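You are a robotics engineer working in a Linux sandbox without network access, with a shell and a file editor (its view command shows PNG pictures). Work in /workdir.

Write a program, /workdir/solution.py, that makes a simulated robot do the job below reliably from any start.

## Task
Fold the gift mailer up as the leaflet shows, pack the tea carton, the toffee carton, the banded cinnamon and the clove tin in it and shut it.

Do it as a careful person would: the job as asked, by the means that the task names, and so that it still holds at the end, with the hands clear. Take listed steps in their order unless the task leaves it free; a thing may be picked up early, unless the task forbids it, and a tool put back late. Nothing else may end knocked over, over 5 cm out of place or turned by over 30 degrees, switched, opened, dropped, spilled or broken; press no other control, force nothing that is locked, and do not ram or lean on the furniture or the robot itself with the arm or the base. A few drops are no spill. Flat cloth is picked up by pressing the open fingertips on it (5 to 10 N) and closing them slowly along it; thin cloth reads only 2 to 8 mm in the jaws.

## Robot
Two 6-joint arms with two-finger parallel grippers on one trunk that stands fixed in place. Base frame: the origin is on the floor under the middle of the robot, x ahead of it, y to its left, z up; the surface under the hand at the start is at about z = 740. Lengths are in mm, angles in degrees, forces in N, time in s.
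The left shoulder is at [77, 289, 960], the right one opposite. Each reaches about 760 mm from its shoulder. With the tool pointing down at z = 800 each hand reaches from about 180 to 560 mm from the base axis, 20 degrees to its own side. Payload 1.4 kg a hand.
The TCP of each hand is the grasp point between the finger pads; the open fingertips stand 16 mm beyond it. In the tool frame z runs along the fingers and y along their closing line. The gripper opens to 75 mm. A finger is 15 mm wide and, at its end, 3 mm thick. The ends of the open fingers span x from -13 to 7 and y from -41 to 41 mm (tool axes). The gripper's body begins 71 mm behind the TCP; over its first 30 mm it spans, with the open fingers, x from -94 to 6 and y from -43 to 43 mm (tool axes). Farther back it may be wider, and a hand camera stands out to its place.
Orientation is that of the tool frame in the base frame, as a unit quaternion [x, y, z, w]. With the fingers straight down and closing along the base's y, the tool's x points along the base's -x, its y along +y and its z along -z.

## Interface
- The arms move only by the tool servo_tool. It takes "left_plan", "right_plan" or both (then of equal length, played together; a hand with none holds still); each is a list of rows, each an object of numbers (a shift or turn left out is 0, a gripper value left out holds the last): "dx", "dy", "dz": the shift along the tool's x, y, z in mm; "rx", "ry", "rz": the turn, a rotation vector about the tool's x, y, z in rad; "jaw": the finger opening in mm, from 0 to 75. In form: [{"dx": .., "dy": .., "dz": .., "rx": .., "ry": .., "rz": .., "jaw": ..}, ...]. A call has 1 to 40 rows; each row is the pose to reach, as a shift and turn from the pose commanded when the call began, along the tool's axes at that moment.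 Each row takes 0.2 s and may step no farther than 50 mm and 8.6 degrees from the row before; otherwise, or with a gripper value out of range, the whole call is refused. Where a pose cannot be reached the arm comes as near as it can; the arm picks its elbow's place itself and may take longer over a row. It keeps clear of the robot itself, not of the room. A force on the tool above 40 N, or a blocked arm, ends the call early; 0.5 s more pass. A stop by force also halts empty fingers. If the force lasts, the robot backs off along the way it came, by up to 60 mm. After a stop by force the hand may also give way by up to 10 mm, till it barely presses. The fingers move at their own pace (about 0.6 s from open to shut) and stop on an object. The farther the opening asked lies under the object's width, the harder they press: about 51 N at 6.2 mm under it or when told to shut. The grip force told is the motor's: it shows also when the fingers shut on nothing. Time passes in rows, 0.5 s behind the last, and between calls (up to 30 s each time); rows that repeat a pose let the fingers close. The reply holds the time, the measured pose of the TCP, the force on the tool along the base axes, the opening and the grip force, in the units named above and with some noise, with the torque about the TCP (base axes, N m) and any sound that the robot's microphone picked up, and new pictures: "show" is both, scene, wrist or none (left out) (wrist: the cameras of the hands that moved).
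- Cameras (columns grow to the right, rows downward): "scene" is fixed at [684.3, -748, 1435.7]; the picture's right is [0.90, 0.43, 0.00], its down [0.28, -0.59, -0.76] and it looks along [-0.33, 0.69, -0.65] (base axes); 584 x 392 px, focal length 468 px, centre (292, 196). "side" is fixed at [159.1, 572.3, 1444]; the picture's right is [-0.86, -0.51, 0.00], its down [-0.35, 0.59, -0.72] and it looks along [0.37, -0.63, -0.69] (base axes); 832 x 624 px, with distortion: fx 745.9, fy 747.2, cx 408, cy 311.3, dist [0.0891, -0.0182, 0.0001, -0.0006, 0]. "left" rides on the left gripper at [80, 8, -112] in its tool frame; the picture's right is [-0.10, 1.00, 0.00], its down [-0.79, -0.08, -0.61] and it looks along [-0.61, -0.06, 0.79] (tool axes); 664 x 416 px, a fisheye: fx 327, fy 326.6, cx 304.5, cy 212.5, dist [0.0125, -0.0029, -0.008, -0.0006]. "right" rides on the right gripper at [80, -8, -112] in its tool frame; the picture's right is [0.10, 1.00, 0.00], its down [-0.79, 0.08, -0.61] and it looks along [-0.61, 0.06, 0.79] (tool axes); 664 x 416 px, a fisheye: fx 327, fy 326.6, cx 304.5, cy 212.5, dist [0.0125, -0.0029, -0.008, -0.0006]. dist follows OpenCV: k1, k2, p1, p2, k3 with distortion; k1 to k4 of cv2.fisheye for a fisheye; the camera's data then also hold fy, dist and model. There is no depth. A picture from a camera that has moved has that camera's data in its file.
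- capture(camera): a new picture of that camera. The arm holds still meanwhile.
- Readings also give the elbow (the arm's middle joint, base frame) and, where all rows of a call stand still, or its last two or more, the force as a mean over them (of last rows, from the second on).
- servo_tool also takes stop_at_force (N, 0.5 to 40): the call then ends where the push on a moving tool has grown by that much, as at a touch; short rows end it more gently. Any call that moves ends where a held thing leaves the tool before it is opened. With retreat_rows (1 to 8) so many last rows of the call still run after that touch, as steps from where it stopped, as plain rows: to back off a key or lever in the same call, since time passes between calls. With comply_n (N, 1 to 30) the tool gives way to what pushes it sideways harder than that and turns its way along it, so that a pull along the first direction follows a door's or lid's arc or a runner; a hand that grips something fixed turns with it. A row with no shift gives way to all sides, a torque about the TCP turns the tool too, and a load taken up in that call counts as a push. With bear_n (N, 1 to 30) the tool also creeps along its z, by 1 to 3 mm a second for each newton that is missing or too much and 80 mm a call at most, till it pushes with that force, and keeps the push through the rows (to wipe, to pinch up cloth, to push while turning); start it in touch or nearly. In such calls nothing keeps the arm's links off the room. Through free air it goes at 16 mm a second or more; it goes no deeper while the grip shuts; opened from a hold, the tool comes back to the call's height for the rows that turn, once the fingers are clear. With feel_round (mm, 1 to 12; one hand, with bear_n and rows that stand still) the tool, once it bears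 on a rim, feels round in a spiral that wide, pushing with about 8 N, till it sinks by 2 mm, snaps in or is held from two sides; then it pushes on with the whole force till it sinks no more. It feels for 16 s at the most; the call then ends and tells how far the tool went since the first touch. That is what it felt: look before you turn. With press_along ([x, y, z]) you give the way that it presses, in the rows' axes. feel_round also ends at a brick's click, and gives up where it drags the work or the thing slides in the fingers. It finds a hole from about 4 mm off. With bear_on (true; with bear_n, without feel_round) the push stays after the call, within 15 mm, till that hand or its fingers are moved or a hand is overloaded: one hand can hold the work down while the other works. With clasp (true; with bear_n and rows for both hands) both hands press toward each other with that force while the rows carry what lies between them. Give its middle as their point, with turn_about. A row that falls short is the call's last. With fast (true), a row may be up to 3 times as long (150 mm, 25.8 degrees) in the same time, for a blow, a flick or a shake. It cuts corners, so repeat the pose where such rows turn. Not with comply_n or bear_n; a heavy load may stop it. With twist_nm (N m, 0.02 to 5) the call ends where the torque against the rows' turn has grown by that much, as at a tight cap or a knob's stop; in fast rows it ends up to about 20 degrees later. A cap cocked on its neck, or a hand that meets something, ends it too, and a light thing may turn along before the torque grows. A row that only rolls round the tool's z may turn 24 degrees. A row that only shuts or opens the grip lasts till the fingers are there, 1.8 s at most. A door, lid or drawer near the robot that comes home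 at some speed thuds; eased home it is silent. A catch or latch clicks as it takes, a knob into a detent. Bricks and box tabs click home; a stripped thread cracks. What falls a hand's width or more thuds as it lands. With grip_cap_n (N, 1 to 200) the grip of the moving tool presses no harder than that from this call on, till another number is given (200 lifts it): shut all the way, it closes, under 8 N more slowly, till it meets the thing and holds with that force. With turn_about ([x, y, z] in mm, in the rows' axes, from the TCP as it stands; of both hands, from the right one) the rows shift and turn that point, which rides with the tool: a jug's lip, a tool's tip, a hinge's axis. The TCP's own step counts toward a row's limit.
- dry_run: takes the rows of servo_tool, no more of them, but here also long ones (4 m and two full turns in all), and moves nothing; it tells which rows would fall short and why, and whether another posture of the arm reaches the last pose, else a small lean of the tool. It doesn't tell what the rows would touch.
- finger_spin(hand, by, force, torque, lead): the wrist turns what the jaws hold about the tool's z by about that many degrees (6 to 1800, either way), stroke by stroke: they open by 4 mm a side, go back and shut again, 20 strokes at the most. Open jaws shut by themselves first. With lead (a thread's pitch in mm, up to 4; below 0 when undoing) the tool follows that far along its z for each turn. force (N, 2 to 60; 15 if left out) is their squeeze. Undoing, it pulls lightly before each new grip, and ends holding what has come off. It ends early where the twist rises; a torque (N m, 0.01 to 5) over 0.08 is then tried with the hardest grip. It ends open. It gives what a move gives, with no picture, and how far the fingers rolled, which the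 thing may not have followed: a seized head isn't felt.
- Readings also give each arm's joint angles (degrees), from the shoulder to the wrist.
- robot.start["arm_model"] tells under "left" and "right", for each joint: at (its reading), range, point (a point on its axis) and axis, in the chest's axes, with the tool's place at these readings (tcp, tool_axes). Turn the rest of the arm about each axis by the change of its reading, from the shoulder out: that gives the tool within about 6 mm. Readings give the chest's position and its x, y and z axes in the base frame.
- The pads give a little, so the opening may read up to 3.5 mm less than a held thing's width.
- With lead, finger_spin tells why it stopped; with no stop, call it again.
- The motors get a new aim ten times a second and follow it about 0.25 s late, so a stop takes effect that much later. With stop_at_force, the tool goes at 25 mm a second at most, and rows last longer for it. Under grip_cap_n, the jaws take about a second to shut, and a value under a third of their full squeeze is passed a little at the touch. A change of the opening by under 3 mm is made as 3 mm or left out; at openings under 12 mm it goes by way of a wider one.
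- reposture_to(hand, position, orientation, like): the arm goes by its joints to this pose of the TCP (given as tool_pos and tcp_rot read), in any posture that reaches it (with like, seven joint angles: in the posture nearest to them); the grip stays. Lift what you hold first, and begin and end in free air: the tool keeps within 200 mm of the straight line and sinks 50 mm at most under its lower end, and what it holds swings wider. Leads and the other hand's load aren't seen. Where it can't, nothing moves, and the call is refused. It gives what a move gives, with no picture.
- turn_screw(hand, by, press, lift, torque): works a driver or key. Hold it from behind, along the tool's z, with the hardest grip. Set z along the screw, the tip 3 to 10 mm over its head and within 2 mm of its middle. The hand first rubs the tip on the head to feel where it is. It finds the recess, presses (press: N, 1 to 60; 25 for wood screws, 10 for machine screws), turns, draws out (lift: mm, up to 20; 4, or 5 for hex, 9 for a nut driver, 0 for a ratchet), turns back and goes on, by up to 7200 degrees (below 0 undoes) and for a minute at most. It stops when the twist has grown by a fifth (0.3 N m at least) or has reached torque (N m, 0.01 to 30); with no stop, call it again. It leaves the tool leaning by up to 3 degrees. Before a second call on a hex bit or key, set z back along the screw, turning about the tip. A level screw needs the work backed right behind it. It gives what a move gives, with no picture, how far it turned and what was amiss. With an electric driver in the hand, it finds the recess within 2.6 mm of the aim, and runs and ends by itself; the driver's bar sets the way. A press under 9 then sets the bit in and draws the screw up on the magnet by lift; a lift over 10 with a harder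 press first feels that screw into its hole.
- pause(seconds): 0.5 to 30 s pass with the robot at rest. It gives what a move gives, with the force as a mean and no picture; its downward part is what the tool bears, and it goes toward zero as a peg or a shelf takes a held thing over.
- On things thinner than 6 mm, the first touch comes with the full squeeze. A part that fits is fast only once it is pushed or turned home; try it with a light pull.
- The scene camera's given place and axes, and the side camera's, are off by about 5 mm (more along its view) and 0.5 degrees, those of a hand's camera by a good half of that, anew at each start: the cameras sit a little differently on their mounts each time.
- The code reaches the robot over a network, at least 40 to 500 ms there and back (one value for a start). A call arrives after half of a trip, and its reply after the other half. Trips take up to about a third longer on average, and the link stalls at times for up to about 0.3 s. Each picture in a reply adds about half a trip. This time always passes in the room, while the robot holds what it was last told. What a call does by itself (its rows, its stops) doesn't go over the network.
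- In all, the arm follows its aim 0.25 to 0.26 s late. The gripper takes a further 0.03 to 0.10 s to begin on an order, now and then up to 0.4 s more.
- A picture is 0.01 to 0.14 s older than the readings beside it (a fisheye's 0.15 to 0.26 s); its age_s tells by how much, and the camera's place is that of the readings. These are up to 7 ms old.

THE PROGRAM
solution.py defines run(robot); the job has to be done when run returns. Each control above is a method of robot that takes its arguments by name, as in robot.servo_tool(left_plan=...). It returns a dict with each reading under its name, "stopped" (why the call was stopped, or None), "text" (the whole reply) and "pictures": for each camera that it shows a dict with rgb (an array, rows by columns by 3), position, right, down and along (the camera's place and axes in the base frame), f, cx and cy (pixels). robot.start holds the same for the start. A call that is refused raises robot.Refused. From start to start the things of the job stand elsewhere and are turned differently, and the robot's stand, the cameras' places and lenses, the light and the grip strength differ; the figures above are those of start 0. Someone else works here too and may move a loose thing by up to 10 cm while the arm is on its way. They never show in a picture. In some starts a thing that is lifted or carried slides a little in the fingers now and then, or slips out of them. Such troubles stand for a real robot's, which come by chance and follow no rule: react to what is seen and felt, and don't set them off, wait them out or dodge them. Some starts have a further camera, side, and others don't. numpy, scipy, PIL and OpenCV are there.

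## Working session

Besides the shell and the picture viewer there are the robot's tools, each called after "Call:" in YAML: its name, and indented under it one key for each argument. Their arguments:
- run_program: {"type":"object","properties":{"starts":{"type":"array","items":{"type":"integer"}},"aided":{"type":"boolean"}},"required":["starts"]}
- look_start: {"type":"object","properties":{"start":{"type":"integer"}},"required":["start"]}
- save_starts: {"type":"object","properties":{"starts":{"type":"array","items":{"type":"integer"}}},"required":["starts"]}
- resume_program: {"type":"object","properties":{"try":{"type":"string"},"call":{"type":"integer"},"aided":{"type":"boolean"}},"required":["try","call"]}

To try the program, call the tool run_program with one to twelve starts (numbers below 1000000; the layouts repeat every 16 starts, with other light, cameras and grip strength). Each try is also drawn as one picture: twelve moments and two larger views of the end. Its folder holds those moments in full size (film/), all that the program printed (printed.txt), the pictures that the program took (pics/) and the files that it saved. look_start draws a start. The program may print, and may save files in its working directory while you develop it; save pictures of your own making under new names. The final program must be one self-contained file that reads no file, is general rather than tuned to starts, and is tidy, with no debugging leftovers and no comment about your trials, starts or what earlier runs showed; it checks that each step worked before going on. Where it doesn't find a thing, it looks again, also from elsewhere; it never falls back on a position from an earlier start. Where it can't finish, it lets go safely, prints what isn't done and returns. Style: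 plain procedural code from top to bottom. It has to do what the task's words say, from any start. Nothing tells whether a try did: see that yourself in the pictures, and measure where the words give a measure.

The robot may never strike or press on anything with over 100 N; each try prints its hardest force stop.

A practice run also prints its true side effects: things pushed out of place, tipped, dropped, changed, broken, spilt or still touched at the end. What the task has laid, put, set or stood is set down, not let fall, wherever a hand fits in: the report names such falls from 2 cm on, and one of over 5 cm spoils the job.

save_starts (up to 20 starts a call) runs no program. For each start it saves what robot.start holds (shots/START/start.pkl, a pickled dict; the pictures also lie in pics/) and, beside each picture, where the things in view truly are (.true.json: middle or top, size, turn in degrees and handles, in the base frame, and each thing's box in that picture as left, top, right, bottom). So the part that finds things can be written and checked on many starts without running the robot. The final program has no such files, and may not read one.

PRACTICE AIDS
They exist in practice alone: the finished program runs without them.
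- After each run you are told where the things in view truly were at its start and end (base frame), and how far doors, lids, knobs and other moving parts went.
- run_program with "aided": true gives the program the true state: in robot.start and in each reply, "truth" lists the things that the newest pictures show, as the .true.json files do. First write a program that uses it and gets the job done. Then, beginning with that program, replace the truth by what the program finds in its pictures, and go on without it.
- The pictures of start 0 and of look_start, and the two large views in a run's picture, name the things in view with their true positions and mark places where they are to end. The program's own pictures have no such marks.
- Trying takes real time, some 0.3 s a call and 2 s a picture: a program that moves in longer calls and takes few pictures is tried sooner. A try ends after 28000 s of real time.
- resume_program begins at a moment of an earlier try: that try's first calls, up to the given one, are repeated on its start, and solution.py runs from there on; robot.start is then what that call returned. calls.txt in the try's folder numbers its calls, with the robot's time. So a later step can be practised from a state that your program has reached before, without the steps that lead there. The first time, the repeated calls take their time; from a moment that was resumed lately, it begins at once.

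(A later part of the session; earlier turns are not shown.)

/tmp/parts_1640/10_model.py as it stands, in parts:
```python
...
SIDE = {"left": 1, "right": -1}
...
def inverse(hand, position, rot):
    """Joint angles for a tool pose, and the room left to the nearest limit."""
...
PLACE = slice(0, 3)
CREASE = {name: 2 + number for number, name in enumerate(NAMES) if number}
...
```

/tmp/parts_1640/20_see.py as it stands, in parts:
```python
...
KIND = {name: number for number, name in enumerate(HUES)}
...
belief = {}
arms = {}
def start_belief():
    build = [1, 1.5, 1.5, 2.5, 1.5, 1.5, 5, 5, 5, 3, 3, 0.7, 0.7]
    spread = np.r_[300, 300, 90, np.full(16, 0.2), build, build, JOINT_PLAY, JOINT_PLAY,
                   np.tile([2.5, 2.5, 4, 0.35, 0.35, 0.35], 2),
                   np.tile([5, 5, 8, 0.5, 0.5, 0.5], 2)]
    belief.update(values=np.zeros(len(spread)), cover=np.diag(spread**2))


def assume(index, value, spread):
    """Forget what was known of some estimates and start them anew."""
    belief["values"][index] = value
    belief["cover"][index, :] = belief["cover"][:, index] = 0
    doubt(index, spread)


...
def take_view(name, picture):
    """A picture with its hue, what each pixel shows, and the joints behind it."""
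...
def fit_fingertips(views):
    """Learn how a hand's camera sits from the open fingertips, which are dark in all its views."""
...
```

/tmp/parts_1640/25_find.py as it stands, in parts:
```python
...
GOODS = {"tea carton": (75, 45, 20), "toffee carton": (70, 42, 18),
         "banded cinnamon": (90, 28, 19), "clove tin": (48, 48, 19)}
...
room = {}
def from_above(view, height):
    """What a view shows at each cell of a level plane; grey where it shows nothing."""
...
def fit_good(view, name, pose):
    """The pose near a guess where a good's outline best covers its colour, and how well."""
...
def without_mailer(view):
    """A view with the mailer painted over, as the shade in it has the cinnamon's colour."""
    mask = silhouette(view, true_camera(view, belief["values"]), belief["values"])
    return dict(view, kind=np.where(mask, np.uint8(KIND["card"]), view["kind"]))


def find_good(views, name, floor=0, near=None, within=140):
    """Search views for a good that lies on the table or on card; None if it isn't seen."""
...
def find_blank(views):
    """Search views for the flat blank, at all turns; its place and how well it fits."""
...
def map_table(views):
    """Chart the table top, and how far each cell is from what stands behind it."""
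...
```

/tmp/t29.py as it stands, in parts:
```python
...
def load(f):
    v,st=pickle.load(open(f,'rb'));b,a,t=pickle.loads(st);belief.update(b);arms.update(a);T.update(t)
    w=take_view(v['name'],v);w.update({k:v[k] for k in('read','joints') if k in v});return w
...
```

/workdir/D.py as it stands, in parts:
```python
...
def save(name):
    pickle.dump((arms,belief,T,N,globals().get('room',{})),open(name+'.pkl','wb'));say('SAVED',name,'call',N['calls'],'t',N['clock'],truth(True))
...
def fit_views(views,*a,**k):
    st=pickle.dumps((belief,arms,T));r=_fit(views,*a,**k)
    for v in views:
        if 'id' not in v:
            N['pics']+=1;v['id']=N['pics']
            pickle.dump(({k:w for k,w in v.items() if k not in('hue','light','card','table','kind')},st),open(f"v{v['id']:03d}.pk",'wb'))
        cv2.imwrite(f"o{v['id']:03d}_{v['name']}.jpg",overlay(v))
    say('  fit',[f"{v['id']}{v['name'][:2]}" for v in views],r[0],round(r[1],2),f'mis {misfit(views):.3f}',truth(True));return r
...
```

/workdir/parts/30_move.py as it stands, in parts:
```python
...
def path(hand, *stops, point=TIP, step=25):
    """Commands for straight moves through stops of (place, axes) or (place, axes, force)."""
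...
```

View /tmp/g.png

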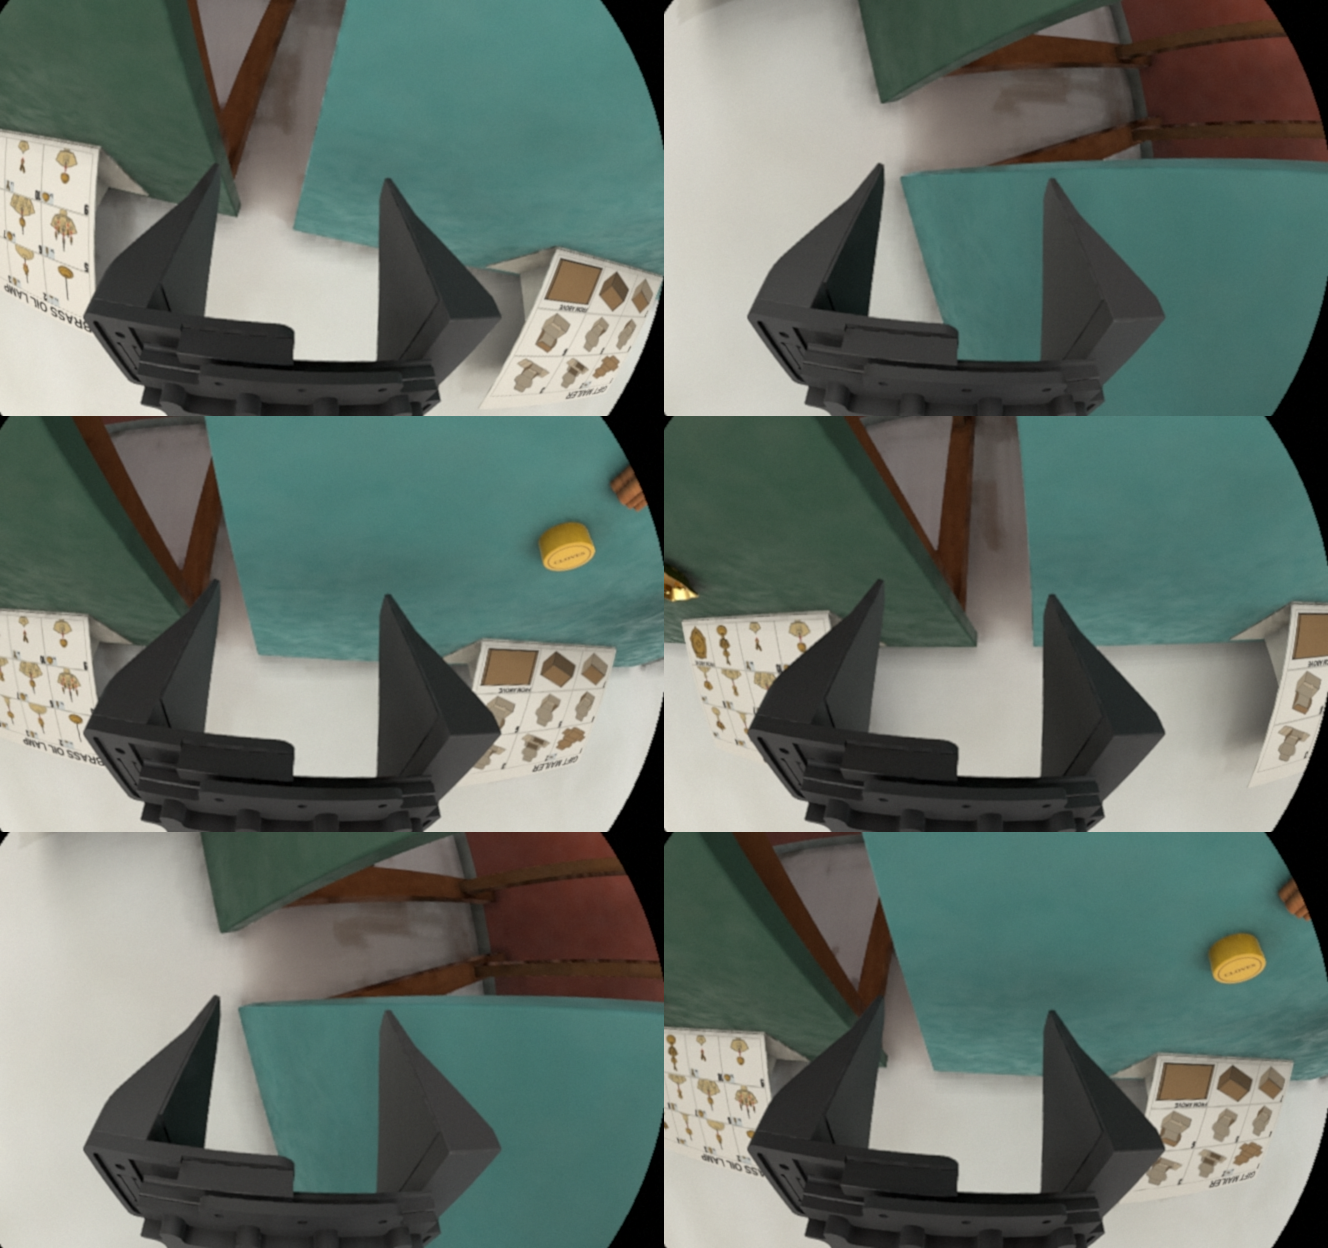

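```bash
cd /workdir; cat /tmp/t31.py; cat F.py | head -80; sed -n 1,140p parts/20_see.py; ls runs/092_start68/pics | grep json | tr '\n' ' '
```

```text
from t29 import *
bad=0
for d in sorted(glob.glob('/workdir/runs/08[89]_*')):
    vs=[load(f'{d}/v{i:03d}.pk') for i in range(1,7) if os.path.exists(f'{d}/v{i:03d}.pk')]
    load(f'{d}/v003.pk');t=dict(T);st=pickle.load(open(d+'/clear_table.pkl','rb'));belief.update(st[1]);room.update(st[4])
    vs=[v for v in vs if 1]
    out=[]
    for n in GOODS:
        p=find_good(vs,n);out.append('None' if p is None else round(np.linalg.norm(p[:2]-t[n]['centre'][:2])))
    print(d[-2:],len(vs),out,end='; ')
print()
for s,ids in((58,(71,72,73)),(60,(64,65,66)),(59,(111,112,113))):
    room.update(pickle.load(open(f'/workdir/runs/089_start{s}/roll_sides.pkl','rb'))[4])
    vs=[load(f'/workdir/runs/089_start{s}/v{i:03d}.pk') for i in ids];n='banded cinnamon'
    print(s,find_good(vs,n),find_good(vs,n,0,at(0,0,0),300),find_good(vs,n,CARD,at(0,0,0),110),T[n]['centre'])
# offline kinematic stand-in for the robot: logs reach and clearances
import sys,os;sys.path.insert(0,'/workdir');os.chdir('/tmp')
import D
from D import *
D.LOG=sys.stdout
REC=[];N['verbose']=0
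_cmd=D.command
def command(hand,joints,force=NO_FORCE,point=TIP):
    c=_cmd(hand,joints,force,point);PL[c.tobytes()]=joints;return c
PL={};D.command=command
def send(robot,plans,jaws=None,settle=1,**o):
    n=max(map(len,plans.values()))
    for i in range(n):
        for h,p in plans.items():
            a=arms[h];c=p[min(i,len(p)-1)];a['sent']=c;a['read']=PL.get(c.tobytes(),a['read']);a['jaw']=(jaws or {}).get(h,a['jaw']);a['width']=robot.width(h,a['jaw'])
        for h in plans:
            q=arms[h]['read'];r=np.minimum(q-JOINT_LOW,JOINT_HIGH-q);rs=np.minimum(arms[h]['sent']-JOINT_LOW,JOINT_HIGH-arms[h]['sent'])
            REC.append((h,r.min(),r.argmin()+1,robot.clear and clearance(h,q,arms[h]['width'])[:-1]+[clearance(h,arms[h]['sent'],75)[-1]],robot.clear and min(apart(arms['left']['read'],arms['right']['read']),apart(arms['left']['sent'],arms['right']['sent']))))
    robot.rows+=n+settle;robot.calls+=1
D.send=send
def look(robot,*names,**k):robot.pics+=len(names);return []
D.look=look;D.photograph=lambda *a:None
class Fake:
    def __init__(s,x,y,yaw,clear=True,**cr):
        s.rows=s.calls=s.pics=0;s.clear=clear;start_belief();belief['values'][:3]=x,y,yaw;REC.clear()
        for n,a in cr.items():
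            for k in CREASE:
                if short(k)==n:belief['values'][CREASE[k]]=a
        for h,g in SIDE.items():
            q=inverse(h,np.array([300,280*g,950.]),TOOL_DOWN)[0];arms[h]=dict(jaw=75.,width=75.,read=q,unsure=False);rest_where_read(h)
    def width(s,h,j):return 66 if j==50 else max(j,2.5)
def report(tag,skip=(),lim=12):
    for h in SIDE:
        R=[r for r in REC if r[0]==h]
        if not R:continue
        m=min(R,key=lambda r:r[1]);s=f'{tag} {h[0]} n={len(R)} room {m[1]:.0f}(J{m[2]})'
        if R[0][3]:
            s+=f' apart {min(r[4] for r in R):.0f}'
            for k in range(len(R[0][3])):
                i=min(range(len(R)),key=lambda i:R[i][3][k][0]);d,p,n=R[i][3][k]
                if d<(45 if n=='plate' else lim) and short(n) not in skip:s+=f' | {short(n)} {p} {d:.0f}@{i}'
        print(s)
    REC.clear()

def cr(**k):
    for n,a in k.items():
        for c in CREASE:
            if short(c)==n:belief['values'][CREASE[c]]=a

D.rep=lambda *a:None
def near(h,stop,pt=TIP,jaw=0,n=4):
    q=solve(h,*stop[:2],pt)[0];return ' '.join(f'{short(c[2])}:{c[1]}{c[0]:.0f}' for c in sorted(clearance(h,q,jaw))[:n])

D.peek=lambda *a:None
Fake.pause=lambda s,seconds:None
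def rate(h,place,rot,pt=TIP,jaw=0,skip=(),values=None,other=True,cap=25):
    q,room=solve(h,place,rot,pt)
    if room<4:return -99,'room'
    c=[(d-(25 if n=="plate" else 0),p,n) for d,p,n in clearance(h,q,jaw,values) if short(n) not in skip and not(n=="table" and p=="finger" and d>5)]
    c.append((room*2,'room','room'))
    if other:
        o=arms[OTHER[h]]['read'];j=arms[h]['jaw'];arms[h]['jaw']=jaw;c.append((apart(*((q,o) if h=='left' else (o,q)))-10,'arm','arm'));arms[h]['jaw']=j
    m=min(c);return m[0],f'{short(m[2])}:{m[1]}'
def scan(h,place,alongs,cams,n=5,**k):
    R=[(*rate(h,place,tool(a,c),**k),a,c) for a in alongs for c in cams]
    for r in sorted(R,key=lambda r:-r[0])[:n]:print('   ',round(r[0]),r[1],np.round(r[2],2).tolist(),np.round(r[3],2).tolist())
def vals(**k):
    v=belief['values'].copy()
    for n,a in k.items():
        for c in CREASE:
            if short(c)==n:v[CREASE[c]]=a
    return v


# ------------------------------------------------------------------ seeing

HUES = {"table": (-0.135, 0.015), "card": (0.07, 0.085), "grey": (0, 0.015),
        "tea carton": (-0.135, 0.14), "toffee carton": (0.28, 0.03),
        "banded cinnamon": (0.17, 0.11), "clove tin": (0.11, 0.24)}
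KIND = {name: number for number, name in enumerate(HUES)}
JOINT_PLAY = np.array([0.1, 0.12, 0.12, 0.25, 0.25, 0.25])
BACKLASH = np.array([0.17, 0.08, 0.06, 0.06, 0.1, 0.06])
belief = {}
arms = {}


def start_belief():
    build = [1, 1.5, 1.5, 2.5, 1.5, 1.5, 5, 5, 5, 3, 3, 0.7, 0.7]
    spread = np.r_[300, 300, 90, np.full(16, 0.2), build, build, JOINT_PLAY, JOINT_PLAY,
                   np.tile([2.5, 2.5, 4, 0.35, 0.35, 0.35], 2),
                   np.tile([5, 5, 8, 0.5, 0.5, 0.5], 2)]
    belief.update(values=np.zeros(len(spread)), cover=np.diag(spread**2))


def assume(index, value, spread):
    """Forget what was known of some estimates and start them anew."""
    belief["values"][index] = value
    belief["cover"][index, :] = belief["cover"][:, index] = 0
    doubt(index, spread)


def doubt(index, spread):
    index = np.arange(len(belief["values"]))[index]
    belief["cover"][index, index] += np.square(spread)


def folded(crease):
    return belief["values"][CREASE[crease]]


def true_tool(hand, joints, values):
    """Where the tool really is: the joints' zeros, the arm's seat and its links are all off."""
    error = values[BUILD[hand]]
    position, rot, points, axes = forward(hand, joints + error[:6] + values[PLAY[hand]])
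    slides = np.vstack([X, Y, Z, unit(points[2] - points[1]), unit(points[3] - points[2])])
    seat = turn(X, error[11]) @ turn(Y, error[12])
    position = points[0] + seat @ (position + error[6:11] @ slides - points[0])
    return position, seat @ rot, points, axes, slides


def take_view(name, picture):
    """A picture with its hue, what each pixel shows, and the joints behind it."""
    rgb = gaussian_filter(picture["rgb"].astype(np.float32), (0.7, 0.7, 0))
    light = rgb.sum(axis=2) + 20
    hue = (rgb[..., :2] - rgb[..., 1:]) / light[..., None]
    off = np.array([np.hypot(hue[..., 0] - a, hue[..., 1] - b) for a, b in HUES.values()])
    view = dict(picture, name=name, hue=hue, light=light, kind=np.uint8(off.argmin(axis=0)),
                card=np.uint8((off[KIND["card"]] < 0.045) & (light > 80)),
                table=np.uint8(off[KIND["table"]] < 0.06))
    if name in SIDE:
        arm = arms[name]
        view.update(read=forward(name, arm["read"]), joints=arm["read"] - arm["way"] * BACKLASH)
    return view


def true_camera(view, values):
    """A camera's place and axes, with the estimated errors taken out."""
    name = view["name"]
    eye, axes = np.array(view["position"]), np.c_[view["right"], view["down"], view["along"]]
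    if name in SIDE:
        position, rot = true_tool(name, view["joints"], values)[:2]
        change = rot @ view["read"][1].T
        eye, axes = position + change @ (eye - view["read"][0]), change @ axes
    error = values[MOUNT[name]]
    return eye + axes @ error[:3], axes @ Rotation.from_rotvec(np.radians(error[3:])).as_matrix()


def project(view, camera, points):
    local = (points - camera[0]) @ camera[1]
    radius = np.hypot(local[..., 0], local[..., 1]) + 1e-9
    angle = np.arctan2(radius, local[..., 2])
    k = view.get("dist", np.zeros(5))
    if view.get("model") == "fisheye":
        bent = np.minimum(angle, 1.3) * np.polyval(np.r_[k[::-1], 1], np.minimum(angle, 1.3)**2)
    else:
        bent = np.tan(np.minimum(angle, 0.9))
        bent = bent * (1 + k[0] * bent**2 + k[1] * bent**4)
    focal = np.array([view["f"], view.get("fy", view["f"])])
    return local[..., :2] * (bent / radius)[..., None] * focal + (view["cx"], view["cy"])


def read(image, pixels, order=1):
    return map_coordinates(image, [pixels[..., 1], pixels[..., 0]], order=order,
                           output=np.float32, cval=0)


def visible_edges(values, eye):
    """The mailer's edge points in sight: panel, place, way across, and what lies behind."""
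    frames = rots, shifts = panel_frames(values)
    rot = rots[EDGE_PANEL]
    points = np.einsum("nij,nj->ni", rot, EDGE_POINT) + shifts[EDGE_PANEL]
    normal, face = np.einsum("nij,nj->ni", rot, EDGE_NORMAL), rot[:, :, 2]
    ray = unit(points - eye)
    across = unit(np.cross(np.cross(face, normal), ray))
    across *= np.sign(dot(across, normal))[:, None]
    hidden = card_hits(frames, eye, points).min(axis=0) < dot(points - eye, ray) - 5
    free = np.isinf(card_hits(frames, eye, points + 4 * across).min(axis=0)) & ~EDGE_CREASE
    skin = np.where(free | (dot(normal, ray) > 0), np.sign(dot(across, face)), 0)
    skin = np.where(EDGE_CREASE, -np.sign(dot(face, ray)), skin)
    points = points + face * (skin * CARD / 2)[:, None]
    return EDGE_PANEL[~hidden], points[~hidden], across[~hidden], free[~hidden]


def match_edges(view, values, reach):
    """Find the edges within reach pixels of where they are expected; the misses are in mm."""
    camera = true_camera(view, values)
    panel, points, across, free = visible_edges(values, camera[0])
    pixels = project(view, camera, points)
    way = project(view, camera, points + across) - pixels
    scale = np.linalg.norm(way, axis=1) + 1e-9
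    steps = np.arange(-reach - 5, reach + 5.1, 0.5)
    lines = pixels[:, None] + steps[:, None] * unit(way)[:, None]
    card, table = read(view["card"], lines, 0), read(view["table"], lines, 0)
    inside = np.maximum(card[:, :-20], card[:, 4:-16])
    red = read(view["hue"][..., 0], lines)
    rim = (red[:, 7:-13] - red[:, 13:-7]) * inside * np.maximum(table[:, 20:], table[:, 16:-4])
    shade = np.log(read(view["light"], lines) + 1)
    line = gaussian_filter1d(np.abs(shade[:, 8:-12] - shade[:, 12:-8]), 3, axis=1)
    line *= inside * np.maximum(card[:, 20:], card[:, 16:-4]) * (reach <= 6)
    strength = np.where(free[:, None], rim / 0.07, line / 0.04)
    best = strength.argmax(axis=1)
    near = np.abs(np.arange(strength.shape[1]) - best[:, None]) <= 4
    weight = near * np.maximum(strength - 0.6 * strength.max(axis=1, keepdims=True), 0)
    miss = weight @ steps[10:-10] / (weight.sum(axis=1) + 1e-9) / scale
    found = (strength.max(axis=1) > 1) & (best > 0) & (best < strength.shape[1] - 1)
    noise = np.where(free, 0.4, 1.2) + 1 / scale
    return panel[found], points[found], across[found], miss[found], noise[found], scale[found]


def sensitivity(view, values, points, across, panel=None):
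    """How far the points seem to shift across their edges for a unit of each estimate."""
    def lever(point, axis):
000_left.json 000_right.json 000_scene.json 000_side.json 004_left.json 005_right.json 009_left.json 010_right.json 011_scene.json 012_side.json 015_left.json 031_right.json 047_right.json 063_left.json 078_left.json 088_left.json 089_right.json 090_scene.json 093_left.json 101_left.json 102_right.json 103_scene.json 105_left.json 114_left.json 115_right.json 116_scene.json 118_left.json 134_left.json 135_right.json 136_scene.json 141_right.json 150_left.json 151_right.json 152_scene.json 165_left.json 166_right.json 177_left.json 178_right.json 179_scene.json 181_left.json 190_left.json 191_right.json 192_scene.json 194_right.json 203_left.json 204_right.json 205_scene.json 217_left.json 218_right.json 238_left.json 239_right.json 240_scene.json 246_left.json 262_left.json 263_right.json 264_scene.json 270_left.json 275_left.json 291_left.json 292_right.json 293_scene.json 299_right.json 304_right.json 320_left.json 321_right.json 322_scene.json 328_right.json 333_right.json 370_left.json 371_right.json 372_scene.json 378_left.json 410_left.json 411_right.json 412_scene.json 415_left.json 420_right.json 423_left.json 432_left.json 433_right.json 434_scene.json 437_left.json 442_right.json 445_left.json 454_left.json 455_right.json 456_scene.json 459_right.json 470_left.json 471_right.json 472_scene.json 474_right.json 477_left.json 478_right.json 479_scene.json 481_right.json 488_right.json 499_left.json 500_right.json 501_scene.json 503_right.json 510_right.json 512_right.json 514_right.json 525_left.json 526_right.json 527_scene.json 529_right.json 536_right.json 538_right.json 540_right.json 551_left.json 552_right.json 553_scene.json 555_right.json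 558_left.json 559_right.json 560_scene.json 562_right.json 569_right.json 571_right.json 582_left.json 583_right.json 584_scene.json 586_right.json 589_left.json 590_right.json 591_scene.json 593_right.json 600_right.json 611_left.json 612_right.json 613_scene.json 
```

```bash
cd /workdir; python - <<'E'
from PIL import Image
import json
ns=['004_left','005_right','009_left','010_right','459_right','471_right','474_right','478_right']
W=Image.new('RGB',(664*2,416*4))
for i,n in enumerate(ns):
    W.paste(Image.open(f'runs/092_start68/pics/{n}.png').convert('RGB'),(664*(i%2),416*(i//2)))
    j=json.load(open(f'runs/092_start68/pics/{n}.json'));print(n,j.get('position'),j.get('along'))
W.resize((996,1248)).save('/tmp/g.png')
E
cat runs/092_start68/pics/459_right.json; cat /tmp/t29.py; sed -n 1,80p D.py
```

```text
004_left [173.1, 255.2, 1072.4] [0.7806, -0.4265, -0.4568]
005_right [173.4, -257.4, 1070.4] [0.781, 0.4308, -0.4521]
009_left [212.8, 333.8, 1109.6] [0.6658, 0.0636, -0.7434]
010_right [214.6, -336.3, 1107.8] [0.6644, -0.0627, -0.7448]
459_right [212.0, -396.9, 880.7] [0.9447, 0.0641, -0.3218]
471_right [247.1, -304.1, 1021.9] [0.6955, 0.5686, -0.4394]
474_right [426.2, -652.9, 879.2] [0.945, 0.0192, -0.3267]
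478_right [197.0, -309.4, 1094.1] [0.7779, 0.0609, -0.6256]
{"position": [212.0, -396.9, 880.7], "right": [-0.0895, 0.9939, -0.0647], "down": [0.3157, 0.0899, 0.9446], "along": [0.9447, 0.0641, -0.3218], "f": 327.0, "cx": 304.5, "cy": 212.5, "fy": 326.6, "dist": [0.0125, -0.0029, -0.008, -0.0006], "model": "fisheye", "age_s": 0.226}import sys;sys.path.insert(0,'/workdir')
from D import *
def load(f):
    v,st=pickle.load(open(f,'rb'));b,a,t=pickle.loads(st);belief.update(b);arms.update(a);T.update(t)
    w=take_view(v['name'],v);w.update({k:v[k] for k in('read','joints') if k in v});return w
if __name__=='__main__':
  ims=[]
  for f in('58/v071','58/v072','58/v073','60/v064','60/v065','60/v066'):
    w=load(f'/workdir/runs/089_start{f}.pk');im=w['rgb'][...,::-1].copy();im[w['kind']==KIND['banded cinnamon']]=(255,0,255)
    c=np.zeros((416,664,3),np.uint8);c[:im.shape[0],:im.shape[1]]=im;ims.append(c)
  cv2.imwrite('/tmp/g.png',np.vstack([np.hstack(ims[:3]),np.hstack(ims[3:])]))
# dev harness: wraps the robot, logs, checks clearances, saves state
import glob,pickle,signal,time,os
for _f in sorted(glob.glob('/workdir/parts/[0-8]*.py')):exec(compile(open(_f).read(),_f,'exec'))
from scipy.ndimage import distance_transform_edt
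from scipy.spatial import cKDTree
np.set_printoptions(precision=1,suppress=True,linewidth=200)
LOG=open('log.txt','w');T={};N={'calls':0,'pics':0,'clock':0}
def say(*a):print(*a,file=LOG,flush=True)
ALIAS={'front':'front wall','back':'back wall','tuck':'tuck flap','outer':'outer wall','top':'wall top','inner':'inner wall','wing':'lid wing'}
def tname(n):return 'gift mailer '+' '.join(n.split()[:-1]+[ALIAS.get(n.split()[-1],n.split()[-1])])
def short(n):return n if ' ' not in n else ''.join(w[0] for w in n.split())
def truth(est=False):
    if 'gift mailer' not in T:return 'est '+str(belief['values'][:3])+' '.join(f"{short(n)}={belief['values'][i]:.0f}" for n,i in CREASE.items() if abs(belief['values'][i])>1.5)
    m=T['gift mailer'];v=belief['values']
    s=f"[{m['centre'][0]:.0f} {m['centre'][1]:.0f} {wrap(m['yaw']+90):.0f}"+(f" t{m['tilt']}" if m['tilt'] else '')+']'+(str(v[:3]) if est else '')
    b=T.get(tname('back'))
    for n in('left back ear','right back ear'):
        t=T.get(tname(n))
        if t and t['n']==N['calls'] and not(b and b['n']==N['calls']) and t['centre'][2]>745:
            p=turn(Z,-wrap(m['yaw']+90))@(np.array(t['centre'])-m['centre']);o=(np.sin(np.radians(t['now']))*26);c=np.array([56.5-p[0],p[2]])
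            b=T[tname('back')]=dict(n=N['calls'],now=wrap(180-np.degrees(np.arctan2(c[1],c[0])+np.arctan2(o,30.5))))
    for n,i in CREASE.items():
        t=T.get(tname(n))
        if t and (abs(t['now'])>1.5 or est and abs(v[i])>1.5):s+=f" {short(n)}={t['now']:.0f}"+('' if t['n']==N['calls'] else '?')+(f"/{v[i]:.0f}" if est else '')
    return s
def local(p):return turn(Z,-belief['values'][2])@(p-at(0,0,0))
def push(h,pt=TIP):
    a=arms[h];p,R,ps,ax=forward(h,a['read']);J=np.cross(ax,p+R@pt-ps)/1000;w=1/(FRICTION*STIFFNESS)
    return turn(Z,-belief['values'][2])@np.linalg.lstsq(J*w[:,None],(a['sent']-a['read']-.7*a['way']*FRICTION)*STIFFNESS*w,rcond=None)[0]
def rep(tag,h=None,pt=TIP):
    say(tag,*([h[0],local(where(h,pt)[0]),'F',push(h,pt),'w',arms[h]['width'],N.get(h+'gf')] if h else []),truth())
DIST=[distance_transform_edt(np.pad(BLANK[::2,::2]!=k,100,constant_values=True)).astype(np.float32) for k in range(len(NAMES))]
def cloud(h,q,jaw):
    P=[]
    for d in np.arange(0,88,7.):
        x0=np.interp(d,[0,56,66,87],[-8,-55,-85,-94]);t=np.interp(d,[0,25,76,87],[2.5,5,24,5])
        for x in np.linspace(x0,6,int((6-x0)/10)+2):
            P+=[(x,s*(jaw/2+y),16-d,0,d>20) for s in(1,-1) for y in(0,t)]
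    P+=[(x,y,z,0,2) for x in np.linspace(-94,6,9) for y in np.linspace(-43,43,8) for z in(-71,-101)]
    P+=[(-44,0,z,33,2) for z in(-110,-130,-150,-170)]+[(90,8*SIDE[h],-122,22,3)]+[(x,0,-135,7,3) for x in(0,20,40,60)]+[(x,y,-106,4,2) for x in(-60,-44,-28) for y in(-47,47)]
    P=np.array(P,float);p,R,ps,ax,_=true_tool(h,q,belief['values']);W=np.c_[p+P[:,:3]@R.T,P[:,3:]]
    for a,b,r in((5,3,36),(3,2,32)):W=np.r_[W,[np.r_[ps[a]+(ps[b]-ps[a])*t,r,4] for t in np.linspace(0,1,5 if a==5 else 9)]]
    f=unit(np.cross(ax[3],ps[4]-ps[3]))*SIDE[h]*-1*(1 if h=='right' else -1)
    f=f*np.sign(f@forward(h,np.r_[q[:4],90,0])[1][:,0])*-1
    for t in(45,65,85):
        for a in range(0,360,45):W=np.r_[W,[np.r_[ps[4]+f*t+26*(np.cos(a/57.3)*ax[3]+np.sin(a/57.3)*np.cross(f,ax[3])),5,5]]]
    return W
PART=['tip','finger','body','cam','arm','motor']
def clearance(h,q,jaw,values=None):
    W=cloud(h,q,jaw);W=W[W[:,4]>0];rots,sh=panel_frames(belief['values'] if values is None else values);out=[]
    for k,n in enumerate(NAMES):
        f=(W[:,:3]-sh[k])@rots[k];c=np.clip(np.round(f[:,:2]+400),0,799).astype(int)
        d=np.hypot(DIST[k][c[:,1],c[:,0]],f[:,2])-W[:,3]-1.4;i=d.argmin();out.append((d[i],PART[int(W[i,4])],n))
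    d=W[:,2]-W[:,3]-TABLE;i=d.argmin();out.append((d[i],PART[int(W[i,4])],'table'))
    d=np.hypot(np.maximum(W[:,0]-130,0),np.maximum(np.abs(W[:,2]-878)-15,0))-W[:,3];i=d.argmin();out.append((d[i],PART[int(W[i,4])],'plate'))
    return out
def apart(ql,qr):
    a,b=cloud('left',ql,arms['left']['jaw']),cloud('right',qr,arms['right']['jaw'])
    return (np.linalg.norm(a[:,None,:3]-b[None,:,:3],axis=2)-a[:,None,3]-b[None,:,3]).min()
class Wrap:
    def __init__(s,r):s.r=r;s.start=r.start;s.Refused=r.Refused;s.note(r.start)
    def note(s,r):
        N['clock']=r.get('clock',N['clock']);N.update({h+'gf':r[h+'_grasp_force'] for h in SIDE if h+'_grasp_force' in r})
        for t in r.get('truth',[]):T[t['name']]=dict(t,n=N['calls'])
        return r
    def __getattr__(s,k):
        def f(**kw):
            r=getattr(s.r,k)(**kw);N['calls']+=1
            big={h[0]:(r[h+'_force'],np.round(arms[h]['force']).tolist()) for h in SIDE if h+'_force' in r and np.linalg.norm(r[h+'_force'])>N.get('big',32)}
            if big:say('      force',k[:5],big)
            if 'left the tool' in (r['stopped'] or ''):say('   (lost)')
            elif r['stopped'] or 'short' in r['text']:say('!!',k,r['stopped'],' | '.join(l for l in r['text'].split('\n') if not l.startswith(('left_','right_','chest','clock')))[:500])
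            if r['stopped'] and 'left the tool' not in r['stopped']:
                import traceback;say('   in',[f'{f.name}:{f.lineno}' for f in traceback.extract_stack()[-6:-1]])
            if 'short' in r['text'] and N.get('verbose'):
                import traceback;say('   in',[f.name for f in traceback.extract_stack()[-7:-1]],*[(h,'sent',arms[h]['sent'],'plan',arms[h]['planned'],'read',r.get(h+'_joint angles'),kw[h+'_plan'][0]) for h in SIDE if h+'_plan' in kw])
            for l in r['text'].split('\n'):
                if 'sound' in l or 'click' in l or 'heard' in l:say('   ~~',l[:200])
            if r['stopped'] and 'left the tool' not in r['stopped']:
                for h in SIDE:
```

View /tmp/g.png

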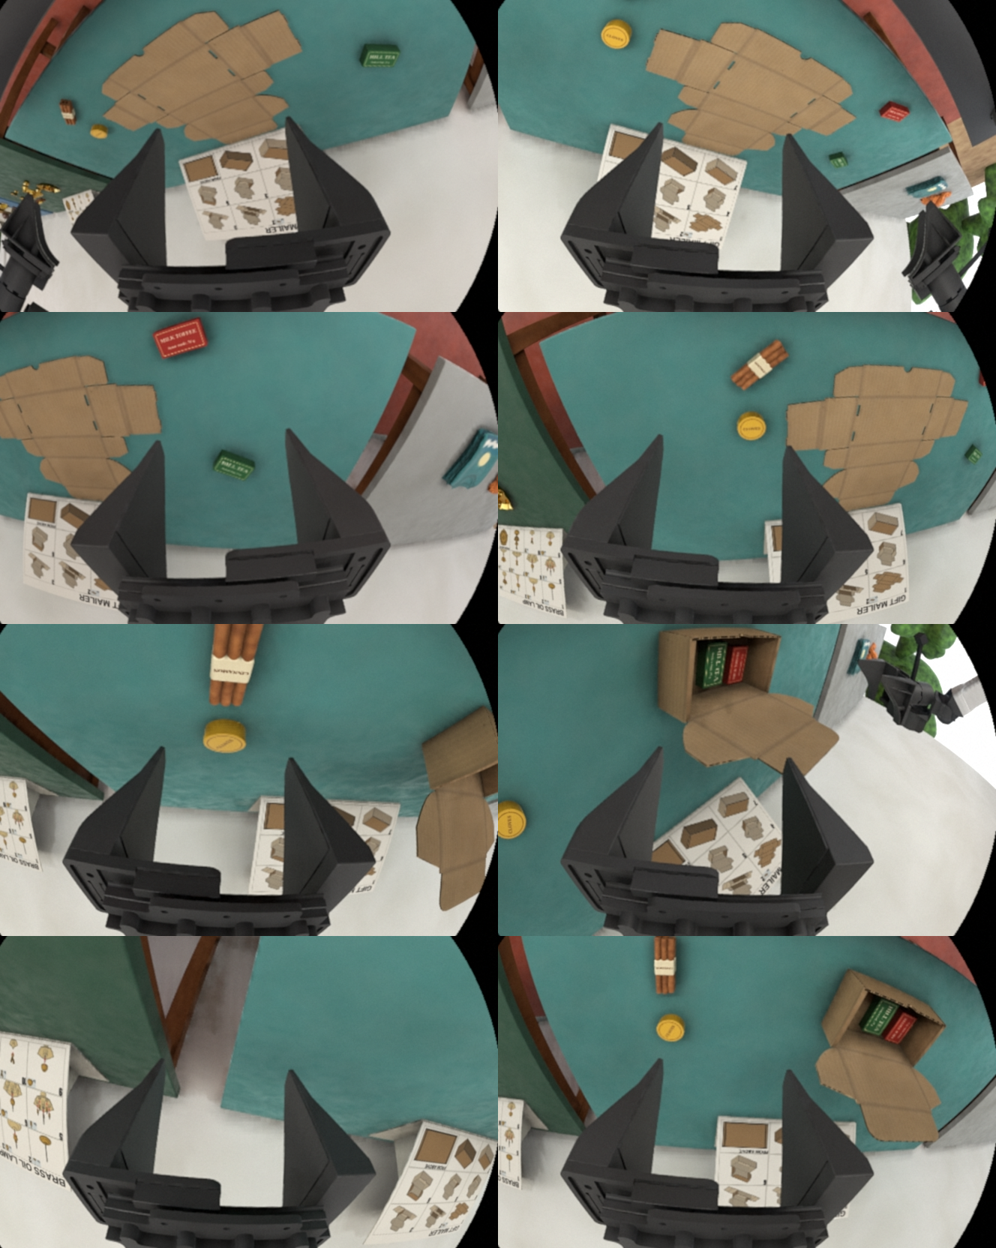

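```bash
cd /workdir; sed -n 140,300p parts/20_see.py; grep -n "^def " parts/10_model.py; sed -n '/^def forward/,/^def wrap/p' parts/10_model.py | head -90
```

```text
    def lever(point, axis):
        return np.radians(dot(across, np.cross(axis, points - point)))

    name = view["name"]
    table = np.zeros((len(points), len(values)))
    eye, axes = true_camera(view, values)
    table[:, MOUNT[name]] = -np.c_[across @ axes, np.transpose([lever(eye, a) for a in axes.T])]
    if panel is None:
        return table
    if name in SIDE:
        pivots, axes, slides = true_tool(name, view["joints"], values)[2:]
        table[:, PLAY[name]] = -np.transpose([lever(*joint) for joint in zip(pivots, axes)])
        table[:, BUILD[name]] = np.c_[table[:, PLAY[name]], -across @ slides.T,
                                      -lever(pivots[0], X), -lever(pivots[0], Y)]
    rots, shifts = panel_frames(values)
    table[:, PLACE] = np.c_[across[:, :2], lever(shifts[0], Z)]
    chain = panel.copy()
    while chain.max(initial=0) > 0:
        for number in np.unique(chain[chain > 0]):
            out, crease = PANELS[NAMES[number]][1:3]
            swing = lever(rots[number] @ out * crease + shifts[number],
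                          rots[number] @ np.cross(out, Z))
            table[chain == number, CREASE[NAMES[number]]] = swing[chain == number]
        chain = np.where(chain > 0, np.take(PARENTS, chain), 0)
    return table


def silhouette(view, camera, values):
    rots, shifts = panel_frames(values)
    points = np.einsum("nij,nj->ni", rots[RIM_PANEL], RIM_POINT) + shifts[RIM_PANEL]
    rims = np.int32(np.round(project(view, camera, points) * 16))
    mask = np.zeros(view["card"].shape, np.uint8)
    for number in range(len(NAMES)):
        cv2.fillPoly(mask, [rims[RIM_PANEL == number]], 255, shift=4)
    return mask


def covered(view, camera, values):
    """How much card and how much table lies inside the mailer's outline, in square mm."""
    mask = silhouette(view, camera, values)
    scale = view["f"] / np.linalg.norm(camera[0] - at(0, 0, 0))
    return np.array([cv2.countNonZero(mask & view[kind]) for kind in ("card", "table")]) / scale**2


def misfit(views):
    """The share of the mailer's outline through which the table shows."""
    values = belief["values"]
    card, table = sum(covered(view, true_camera(view, values), values) for view in views)
    return (table + 100) / (card + table + 100)


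def fit_outline(views):
    """Move the much doubted estimates till the mailer's outline covers the card that is seen."""
    start, spread = belief["values"].copy(), np.sqrt(np.diag(belief["cover"]))
    loose = np.flatnonzero(spread[:len(NAMES) + 2] > 3.5)
    cameras = [true_camera(view, start) for view in views]

    def score(values):
        card, table = sum(covered(view, camera, values) for view, camera in zip(views, cameras))
        return card - table - 25 * np.sum(((values - start) / spread)**2)

    best = start
    for size in (0.8, 0.5, 0.3, 0.2, 0.1, 0.1):
        for index in loose:
            trials = best + np.outer(np.arange(-3, 4) * size * spread[index],
                                     np.arange(len(best)) == index)
            best = max(trials, key=score)
    return best


def fit_views(views, reaches=(12, 6, 4, 3, 3)):
    """Improve the belief by the edges in these views."""
    prior, values = np.linalg.inv(belief["cover"]), fit_outline(views)
    for reach in reaches:
        found = [match_edges(view, values, reach) for view in views]
        table = np.vstack([sensitivity(view, values, points, across, panel)
                           for view, (panel, points, across, *_) in zip(views, found)])
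        miss, noise, scale = (np.concatenate(column) for column in list(zip(*found))[3:])
        step = np.zeros(len(values))
        for width in (reach / 2, reach / 4, reach / 5):
            weight = 1 / (1 + ((miss - table @ step) * scale / width)**2) / (2 * noise)**2
            known = prior + table.T @ (table * weight[:, None])
            step = np.linalg.solve(known, table.T @ (weight * miss)
                                   + prior @ (belief["values"] - values))
        values += step
    belief.update(values=values, cover=np.linalg.inv(known))
    return len(miss), np.median(np.abs(miss - table @ step) * scale)


def support(view, values):
    """How well a view bears out the mailer's edges and outline."""
    camera = true_camera(view, values)
    points, across = visible_edges(values, camera[0])[1:3]
    pixels = project(view, camera, points)
    way = project(view, camera, points + across) - pixels
    lines = pixels[:, None] + np.arange(-2.5, 3)[:, None] * unit(way)[:, None]
    contrast = (np.ptp(np.log(read(view["light"], lines) + 1), axis=1)
                + 2 * np.ptp(read(view["hue"][..., 0], lines), axis=1))
    shown = read(view["card"] | view["table"], lines, 0).mean(axis=1) > 0.5
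    weight = shown * np.minimum(np.linalg.norm(way, axis=1), 1)
    return (weight @ (np.minimum(contrast / 0.2, 1) - 0.45)
            + covered(view, camera, values) @ (1, -1) / 200)


def find_crease(views, crease):
    """The angle of a crease, searched for over its whole range."""
    def score(angle):
        values = belief["values"].copy()
        values[CREASE[crease]] = angle
        return sum(support(view, values) for view in views) + 4 * (abs(angle - folded(crease)) < 10)

    return max(folded(crease) % 5 + np.arange(-25, 115, 5), key=score)


def fit_mailer(views, creases):
    """Fit views in which some creases may be anywhere, and the mailer may have been moved."""
    before = deepcopy(belief)
    for spread in ((4, 4, 2), (40, 40, 12), (80, 80, 30)):
        found = {}
        for _ in range(3):
            belief.update(deepcopy(before))
            doubt(PLACE, spread)
            for crease, angle in found.items():
                assume(CREASE[crease], angle, 3)
            fit_views(views)
            changed = {crease: angle for crease in creases
                       if abs((angle := find_crease(views, crease)) - folded(crease)) > 11}
            if not changed:
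                break
            say('   rescan',changed)
            found.update(changed)
        if misfit(views) < 0.025:
            return True
    belief.update(before)
    return False


def measure(table, miss, noise):
    """Improve the belief by measurements with these sensitivities."""
    cover = belief["cover"]
    gain = cover @ table.T @ np.linalg.inv(table @ cover @ table.T + noise**2 * np.eye(len(miss)))
    belief.update(values=belief["values"] + gain @ miss, cover=cover - gain @ table @ cover)


def find_fingertip(brightness, pixel):
    """The middle of the topmost part of the dark finger near a pixel."""
    column, row = np.int32(pixel) - (28, 32)
    patch = brightness[row:row + 58, column:column + 57].astype(float)
    dark, light = np.percentile(patch[-8:], 10), np.percentile(patch[:24], 25)
    share = np.clip((light - patch) / (light - dark + 1e-6) * 2 - 0.5, 0, 1)
    solid = cv2.morphologyEx(np.uint8(share > 0.5), cv2.MORPH_OPEN, np.ones((3, 3)))
    count, labels = cv2.connectedComponents(solid)
    if count < 2 or light < dark + 25:
        return None
    finger = labels == np.bincount(labels[-1], minlength=count)[1:].argmax() + 1
    if finger[:3].any() or not 120 < finger.sum() < 1600:
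        return None
    share *= cv2.dilate(np.uint8(finger), np.ones((5, 5)))
    above = np.cumsum(share.sum(axis=1)) - share.sum(axis=1)
    share *= np.clip((30 - above) / (share.sum(axis=1) + 1e-6), 0, 1)[:, None]
    return np.tensordot(np.indices(share.shape)[::-1], share) / share.sum() + (column, row)
24:def unit(vector):
28:def dot(a, b):
32:def turn(axis, degrees):
39:def wrap(degrees, period=360):
55:def forward(hand, joints):
69:def inverse(hand, position, rot):
94:def mirrored(half):
98:def lay_out_panels():
134:def draw_blank():
146:def panel_at(flat):
151:def sample_edges():
169:def sample_rims():
192:def panel_frames(values):
204:def card_hits(frames, eye, points):
def forward(hand, joints):
    """TCP, tool axes, and a point on and the direction of each joint's axis."""
    rot, shift, points, axes = np.eye(3), np.zeros(3), [], []
    for point, axis, angle in zip(JOINT_POINTS, JOINT_AXES, joints - JOINT_ZERO):
        points.append(rot @ point + shift)
        axes.append(rot @ axis)
        step = turn(axis, angle)
        shift = shift + rot @ (point - step @ point)
        rot = rot @ step
    mirror = np.diag([1, -SIDE[hand], 1])
    return (mirror @ (rot @ TOOL_ZERO + shift), mirror @ rot @ TOOL_DOWN @ mirror,
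            np.array(points) @ mirror, -SIDE[hand] * np.array(axes) @ mirror)


def inverse(hand, position, rot):
    """Joint angles for a tool pose, and the room left to the nearest limit."""
    mirror = np.diag([1, -SIDE[hand], 1])
    position, rot = mirror @ position, mirror @ rot @ mirror
    wrist = position - 166.3 * rot[:, 2] - 44 * rot[:, 0] - JOINT_POINTS[0]
    swing = np.degrees(np.arctan2(wrist[1], wrist[0]))
    rot = turn(Z, -swing) @ rot
    pitch = np.arctan2(-rot[0, 2], -rot[2, 2])
    lean = -np.degrees(np.arcsin(np.clip(rot[1, 2], -1, 1)))
    rest = (turn(Y, np.degrees(pitch)) @ turn(-X, lean)).T @ rot @ TOOL_DOWN
    out = np.hypot(wrist[0], wrist[1]) - 20 + 74 * np.sin(pitch)
    up = wrist[2] + 74 * np.cos(pitch)
    upper, fore, span = 264, np.hypot(245, 60), np.hypot(out, up)
    bend = np.arccos(np.clip((span**2 - upper**2 - fore**2) / (2 * upper * fore), -1, 1))
    shoulder = np.arctan2(out, up) - np.arctan2(fore * np.sin(bend), upper + fore * np.cos(bend))
    elbow = bend + np.arctan2(60, 245)
    joints = np.r_[swing, np.degrees([shoulder, elbow, pitch + np.pi - shoulder - elbow]),
                   90 + lean, -np.degrees(np.arctan2(rest[1, 0], rest[0, 0]))]
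    return joints, min((joints - JOINT_LOW).min(), (JOINT_HIGH - joints).min(),
                       upper + fore - span)


# -------------------------------------------------------------- the mailer
# Its own axes: x from the front wall to the lid, y to the left, z up.

def mirrored(half):
    return half + [(x, -y) for x, y in half[::-1]]


def lay_out_panels():
    """Each panel's parent, its way out from its crease, that crease's place, and its outline."""
    panels = {
        "base": (None, X, 0, mirrored([(-56.5, 103.2), (56.5, 103.2)])),
        "front": ("base", -X, 56.5, mirrored(
            [(-56.5, 100), (-119.2, 100), (-119.2, 10), (-113, 8), (-109.5, 3)])),
        "back": ("base", X, 56.5, mirrored([(56.5, 100), (119.5, 100)])),
        "lid": ("back", X, 119.5, mirrored([(119.5, 92), (229.5, 92)])),
        "tuck": ("lid", X, 229.5, mirrored(
            [(229.5, 87.8), (264, 87.8), (275, 85), (283.5, 77), (286.3, 66)])),
    }
    ear = np.array([(59, 100), (59, 152), (102, 152), (115.6, 128), (117, 100)])
    wing = [(120, 92), (124.4, 104.4), (135, 120.3), (152, 135.4), (171, 146), (204, 146),
            (223.6, 92)]
    inner = [(54, 173), (51, 233.7), (41, 233.7), (39, 236.5), (21, 236.5), (19, 233.7)]
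    for side, sign in SIDE.items():
        for name, parent, crease, outline in [
            ("front ear", "front", 100, ear * (-1, 1)),
            ("back ear", "back", 100, ear),
            ("wing", "lid", 92, wing),
            ("outer", "base", 103.2,
             [(58.2, 103.2), (58.2, 166.3), (-58.2, 166.3), (-58.2, 103.2)]),
            ("top", side + " outer", 166.3, [(54, 166.3), (54, 173), (-54, 173), (-54, 166.3)]),
            ("inner", side + " top", 173, inner + [(-x, y) for x, y in inner[::-1]]),
        ]:
            panels[f"{side} {name}"] = (parent, sign * Y, crease, np.array(outline) * (1, sign))
    return panels


PANELS = lay_out_panels()
NAMES = list(PANELS)
PARENTS = [NAMES.index(panel[0]) if panel[0] else -1 for panel in PANELS.values()]
SLOTS = [np.array([(18.3, 94.3), (41.7, 94.3), (41.7, 98.7), (18.3, 98.7)]) * (a, b)
         for a in (1, -1) for b in (1, -1)]


def draw_blank():
    """The flat blank as a map of panel numbers, two cells a millimetre."""
    chart = np.full((1200, 1200), -1, np.int16)
    shapes = [(panel[3], number) for number, panel in enumerate(PANELS.values())]
    for outline, number in shapes + [(slot, -1) for slot in SLOTS]:
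        cv2.fillPoly(chart, [np.int32(np.round(np.array(outline) * 2 + 600))], number)
    return chart


BLANK = draw_blank()
```

```bash
cd /workdir; cat > /tmp/t40.py <<'E'
import sys;sys.path.insert(0,'/workdir')
import os;os.chdir('/tmp')
from D import *
import json
from PIL import Image
def pic(d,n):
    j=json.load(open(f'{d}/pics/{n}.json'));j['rgb']=np.array(Image.open(f'{d}/pics/{n}.png').convert('RGB'));return j
MNT={}
def mounts(d):
    for h,s in SIDE.items():
        r=np.array([-.10*s,1,0.]);a=np.array([-.61,-.06*s,.79]);dn=np.array([-.79,-.08*s,-.61])
        A=np.c_[r,dn,a];u,_,v=np.linalg.svd(A);MNT[h]=(np.array([80,8*s,-112.]),u@v)
mounts(0)
def view(d,n):
    name=n.split('_')[1];p=pic(d,n)
    if name in SIDE:
        A=np.c_[p['right'],p['down'],p['along']];R=A@MNT[name][1].T;u,_,v=np.linalg.svd(R);R=u@v
        pos=np.array(p['position'])-R@MNT[name][0]
        arms[name]=dict(read=inverse(name,pos,R)[0],way=np.zeros(6),jaw=75,width=75)
    return take_view(name,p)
def names(d):return sorted(os.path.basename(f)[:-5] for f in glob.glob(d+'/pics/*.json') if '.true' not in f)
def surv(d):
    ns=[n for n in names(d) if not n.startswith('000')]
    start_belief()
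    k=max(i for i,n in enumerate(ns[:6]) if n.split('_')[1] not in SIDE)+1
    vs=[view(d,n) for n in ns[:k]]
    close=[v for v in vs if v['name'] in SIDE];fixed=[v for v in vs if v['name'] not in SIDE]
    place,match=find_blank(fixed+close)
    for hand in SIDE:fit_fingertips([v for v in close if v['name']==hand])
    assume(PLACE,place,np.array([15,15,4]));fit_views(fixed);fit_views(close,(40,30,20,12,6,4,3,3));map_table(fixed+close)
    return fixed+close
if __name__=='__main__':
    d='/workdir/runs/092_start68';vs=surv(d);print(belief['values'][:3])
    for n in GOODS:print(n,find_good(vs,n))
    pickle.dump((belief,room),open('/tmp/s68.pkl','wb'))
    ch=np.uint8(np.clip(room['table']+128,0,255));ch[(room['table']>8)]//=2
    belief['values'][:3]=373,-11,-4
    for c in CREASE:belief['values'][CREASE[c]]=0 if c.split()[-1] in('lid','wing','tuck') else 90
    v=view(d,'459_right');n='banded cinnamon'
    print(find_good([v],n,0,np.array([348,-387,740.])), fit_good(v,n,np.array([343,-387,740.,0])))
    im=v['rgb'][...,::-1].copy();im[v['kind']==KIND[n]]=(255,0,255)
    k=from_above(without_mailer(v),15)
    cv2.imwrite('/tmp/g.png',np.vstack([np.pad(im,((0,0),(0,136),(0,0))),np.hstack([np.repeat(ch[::-1,::-1,None],3,2),np.repeat(np.uint8(k*36)[::-1,::-1,None],3,2)])]))
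E
python /tmp/t40.py
```

```text
[457.8  -8.2   2.4]
tea carton [567.5 373.  740.   64.8]
toffee carton [313.  272.5 740.  -70.2]
banded cinnamon [ 339.5 -291.   740.   -54. ]
clove tin [ 449. -308.  740.  108.]
[ 346. -388.  740.    0.] (array([ 347., -388.,  740.,    0.]), np.float64(0.48838642340833144))
```

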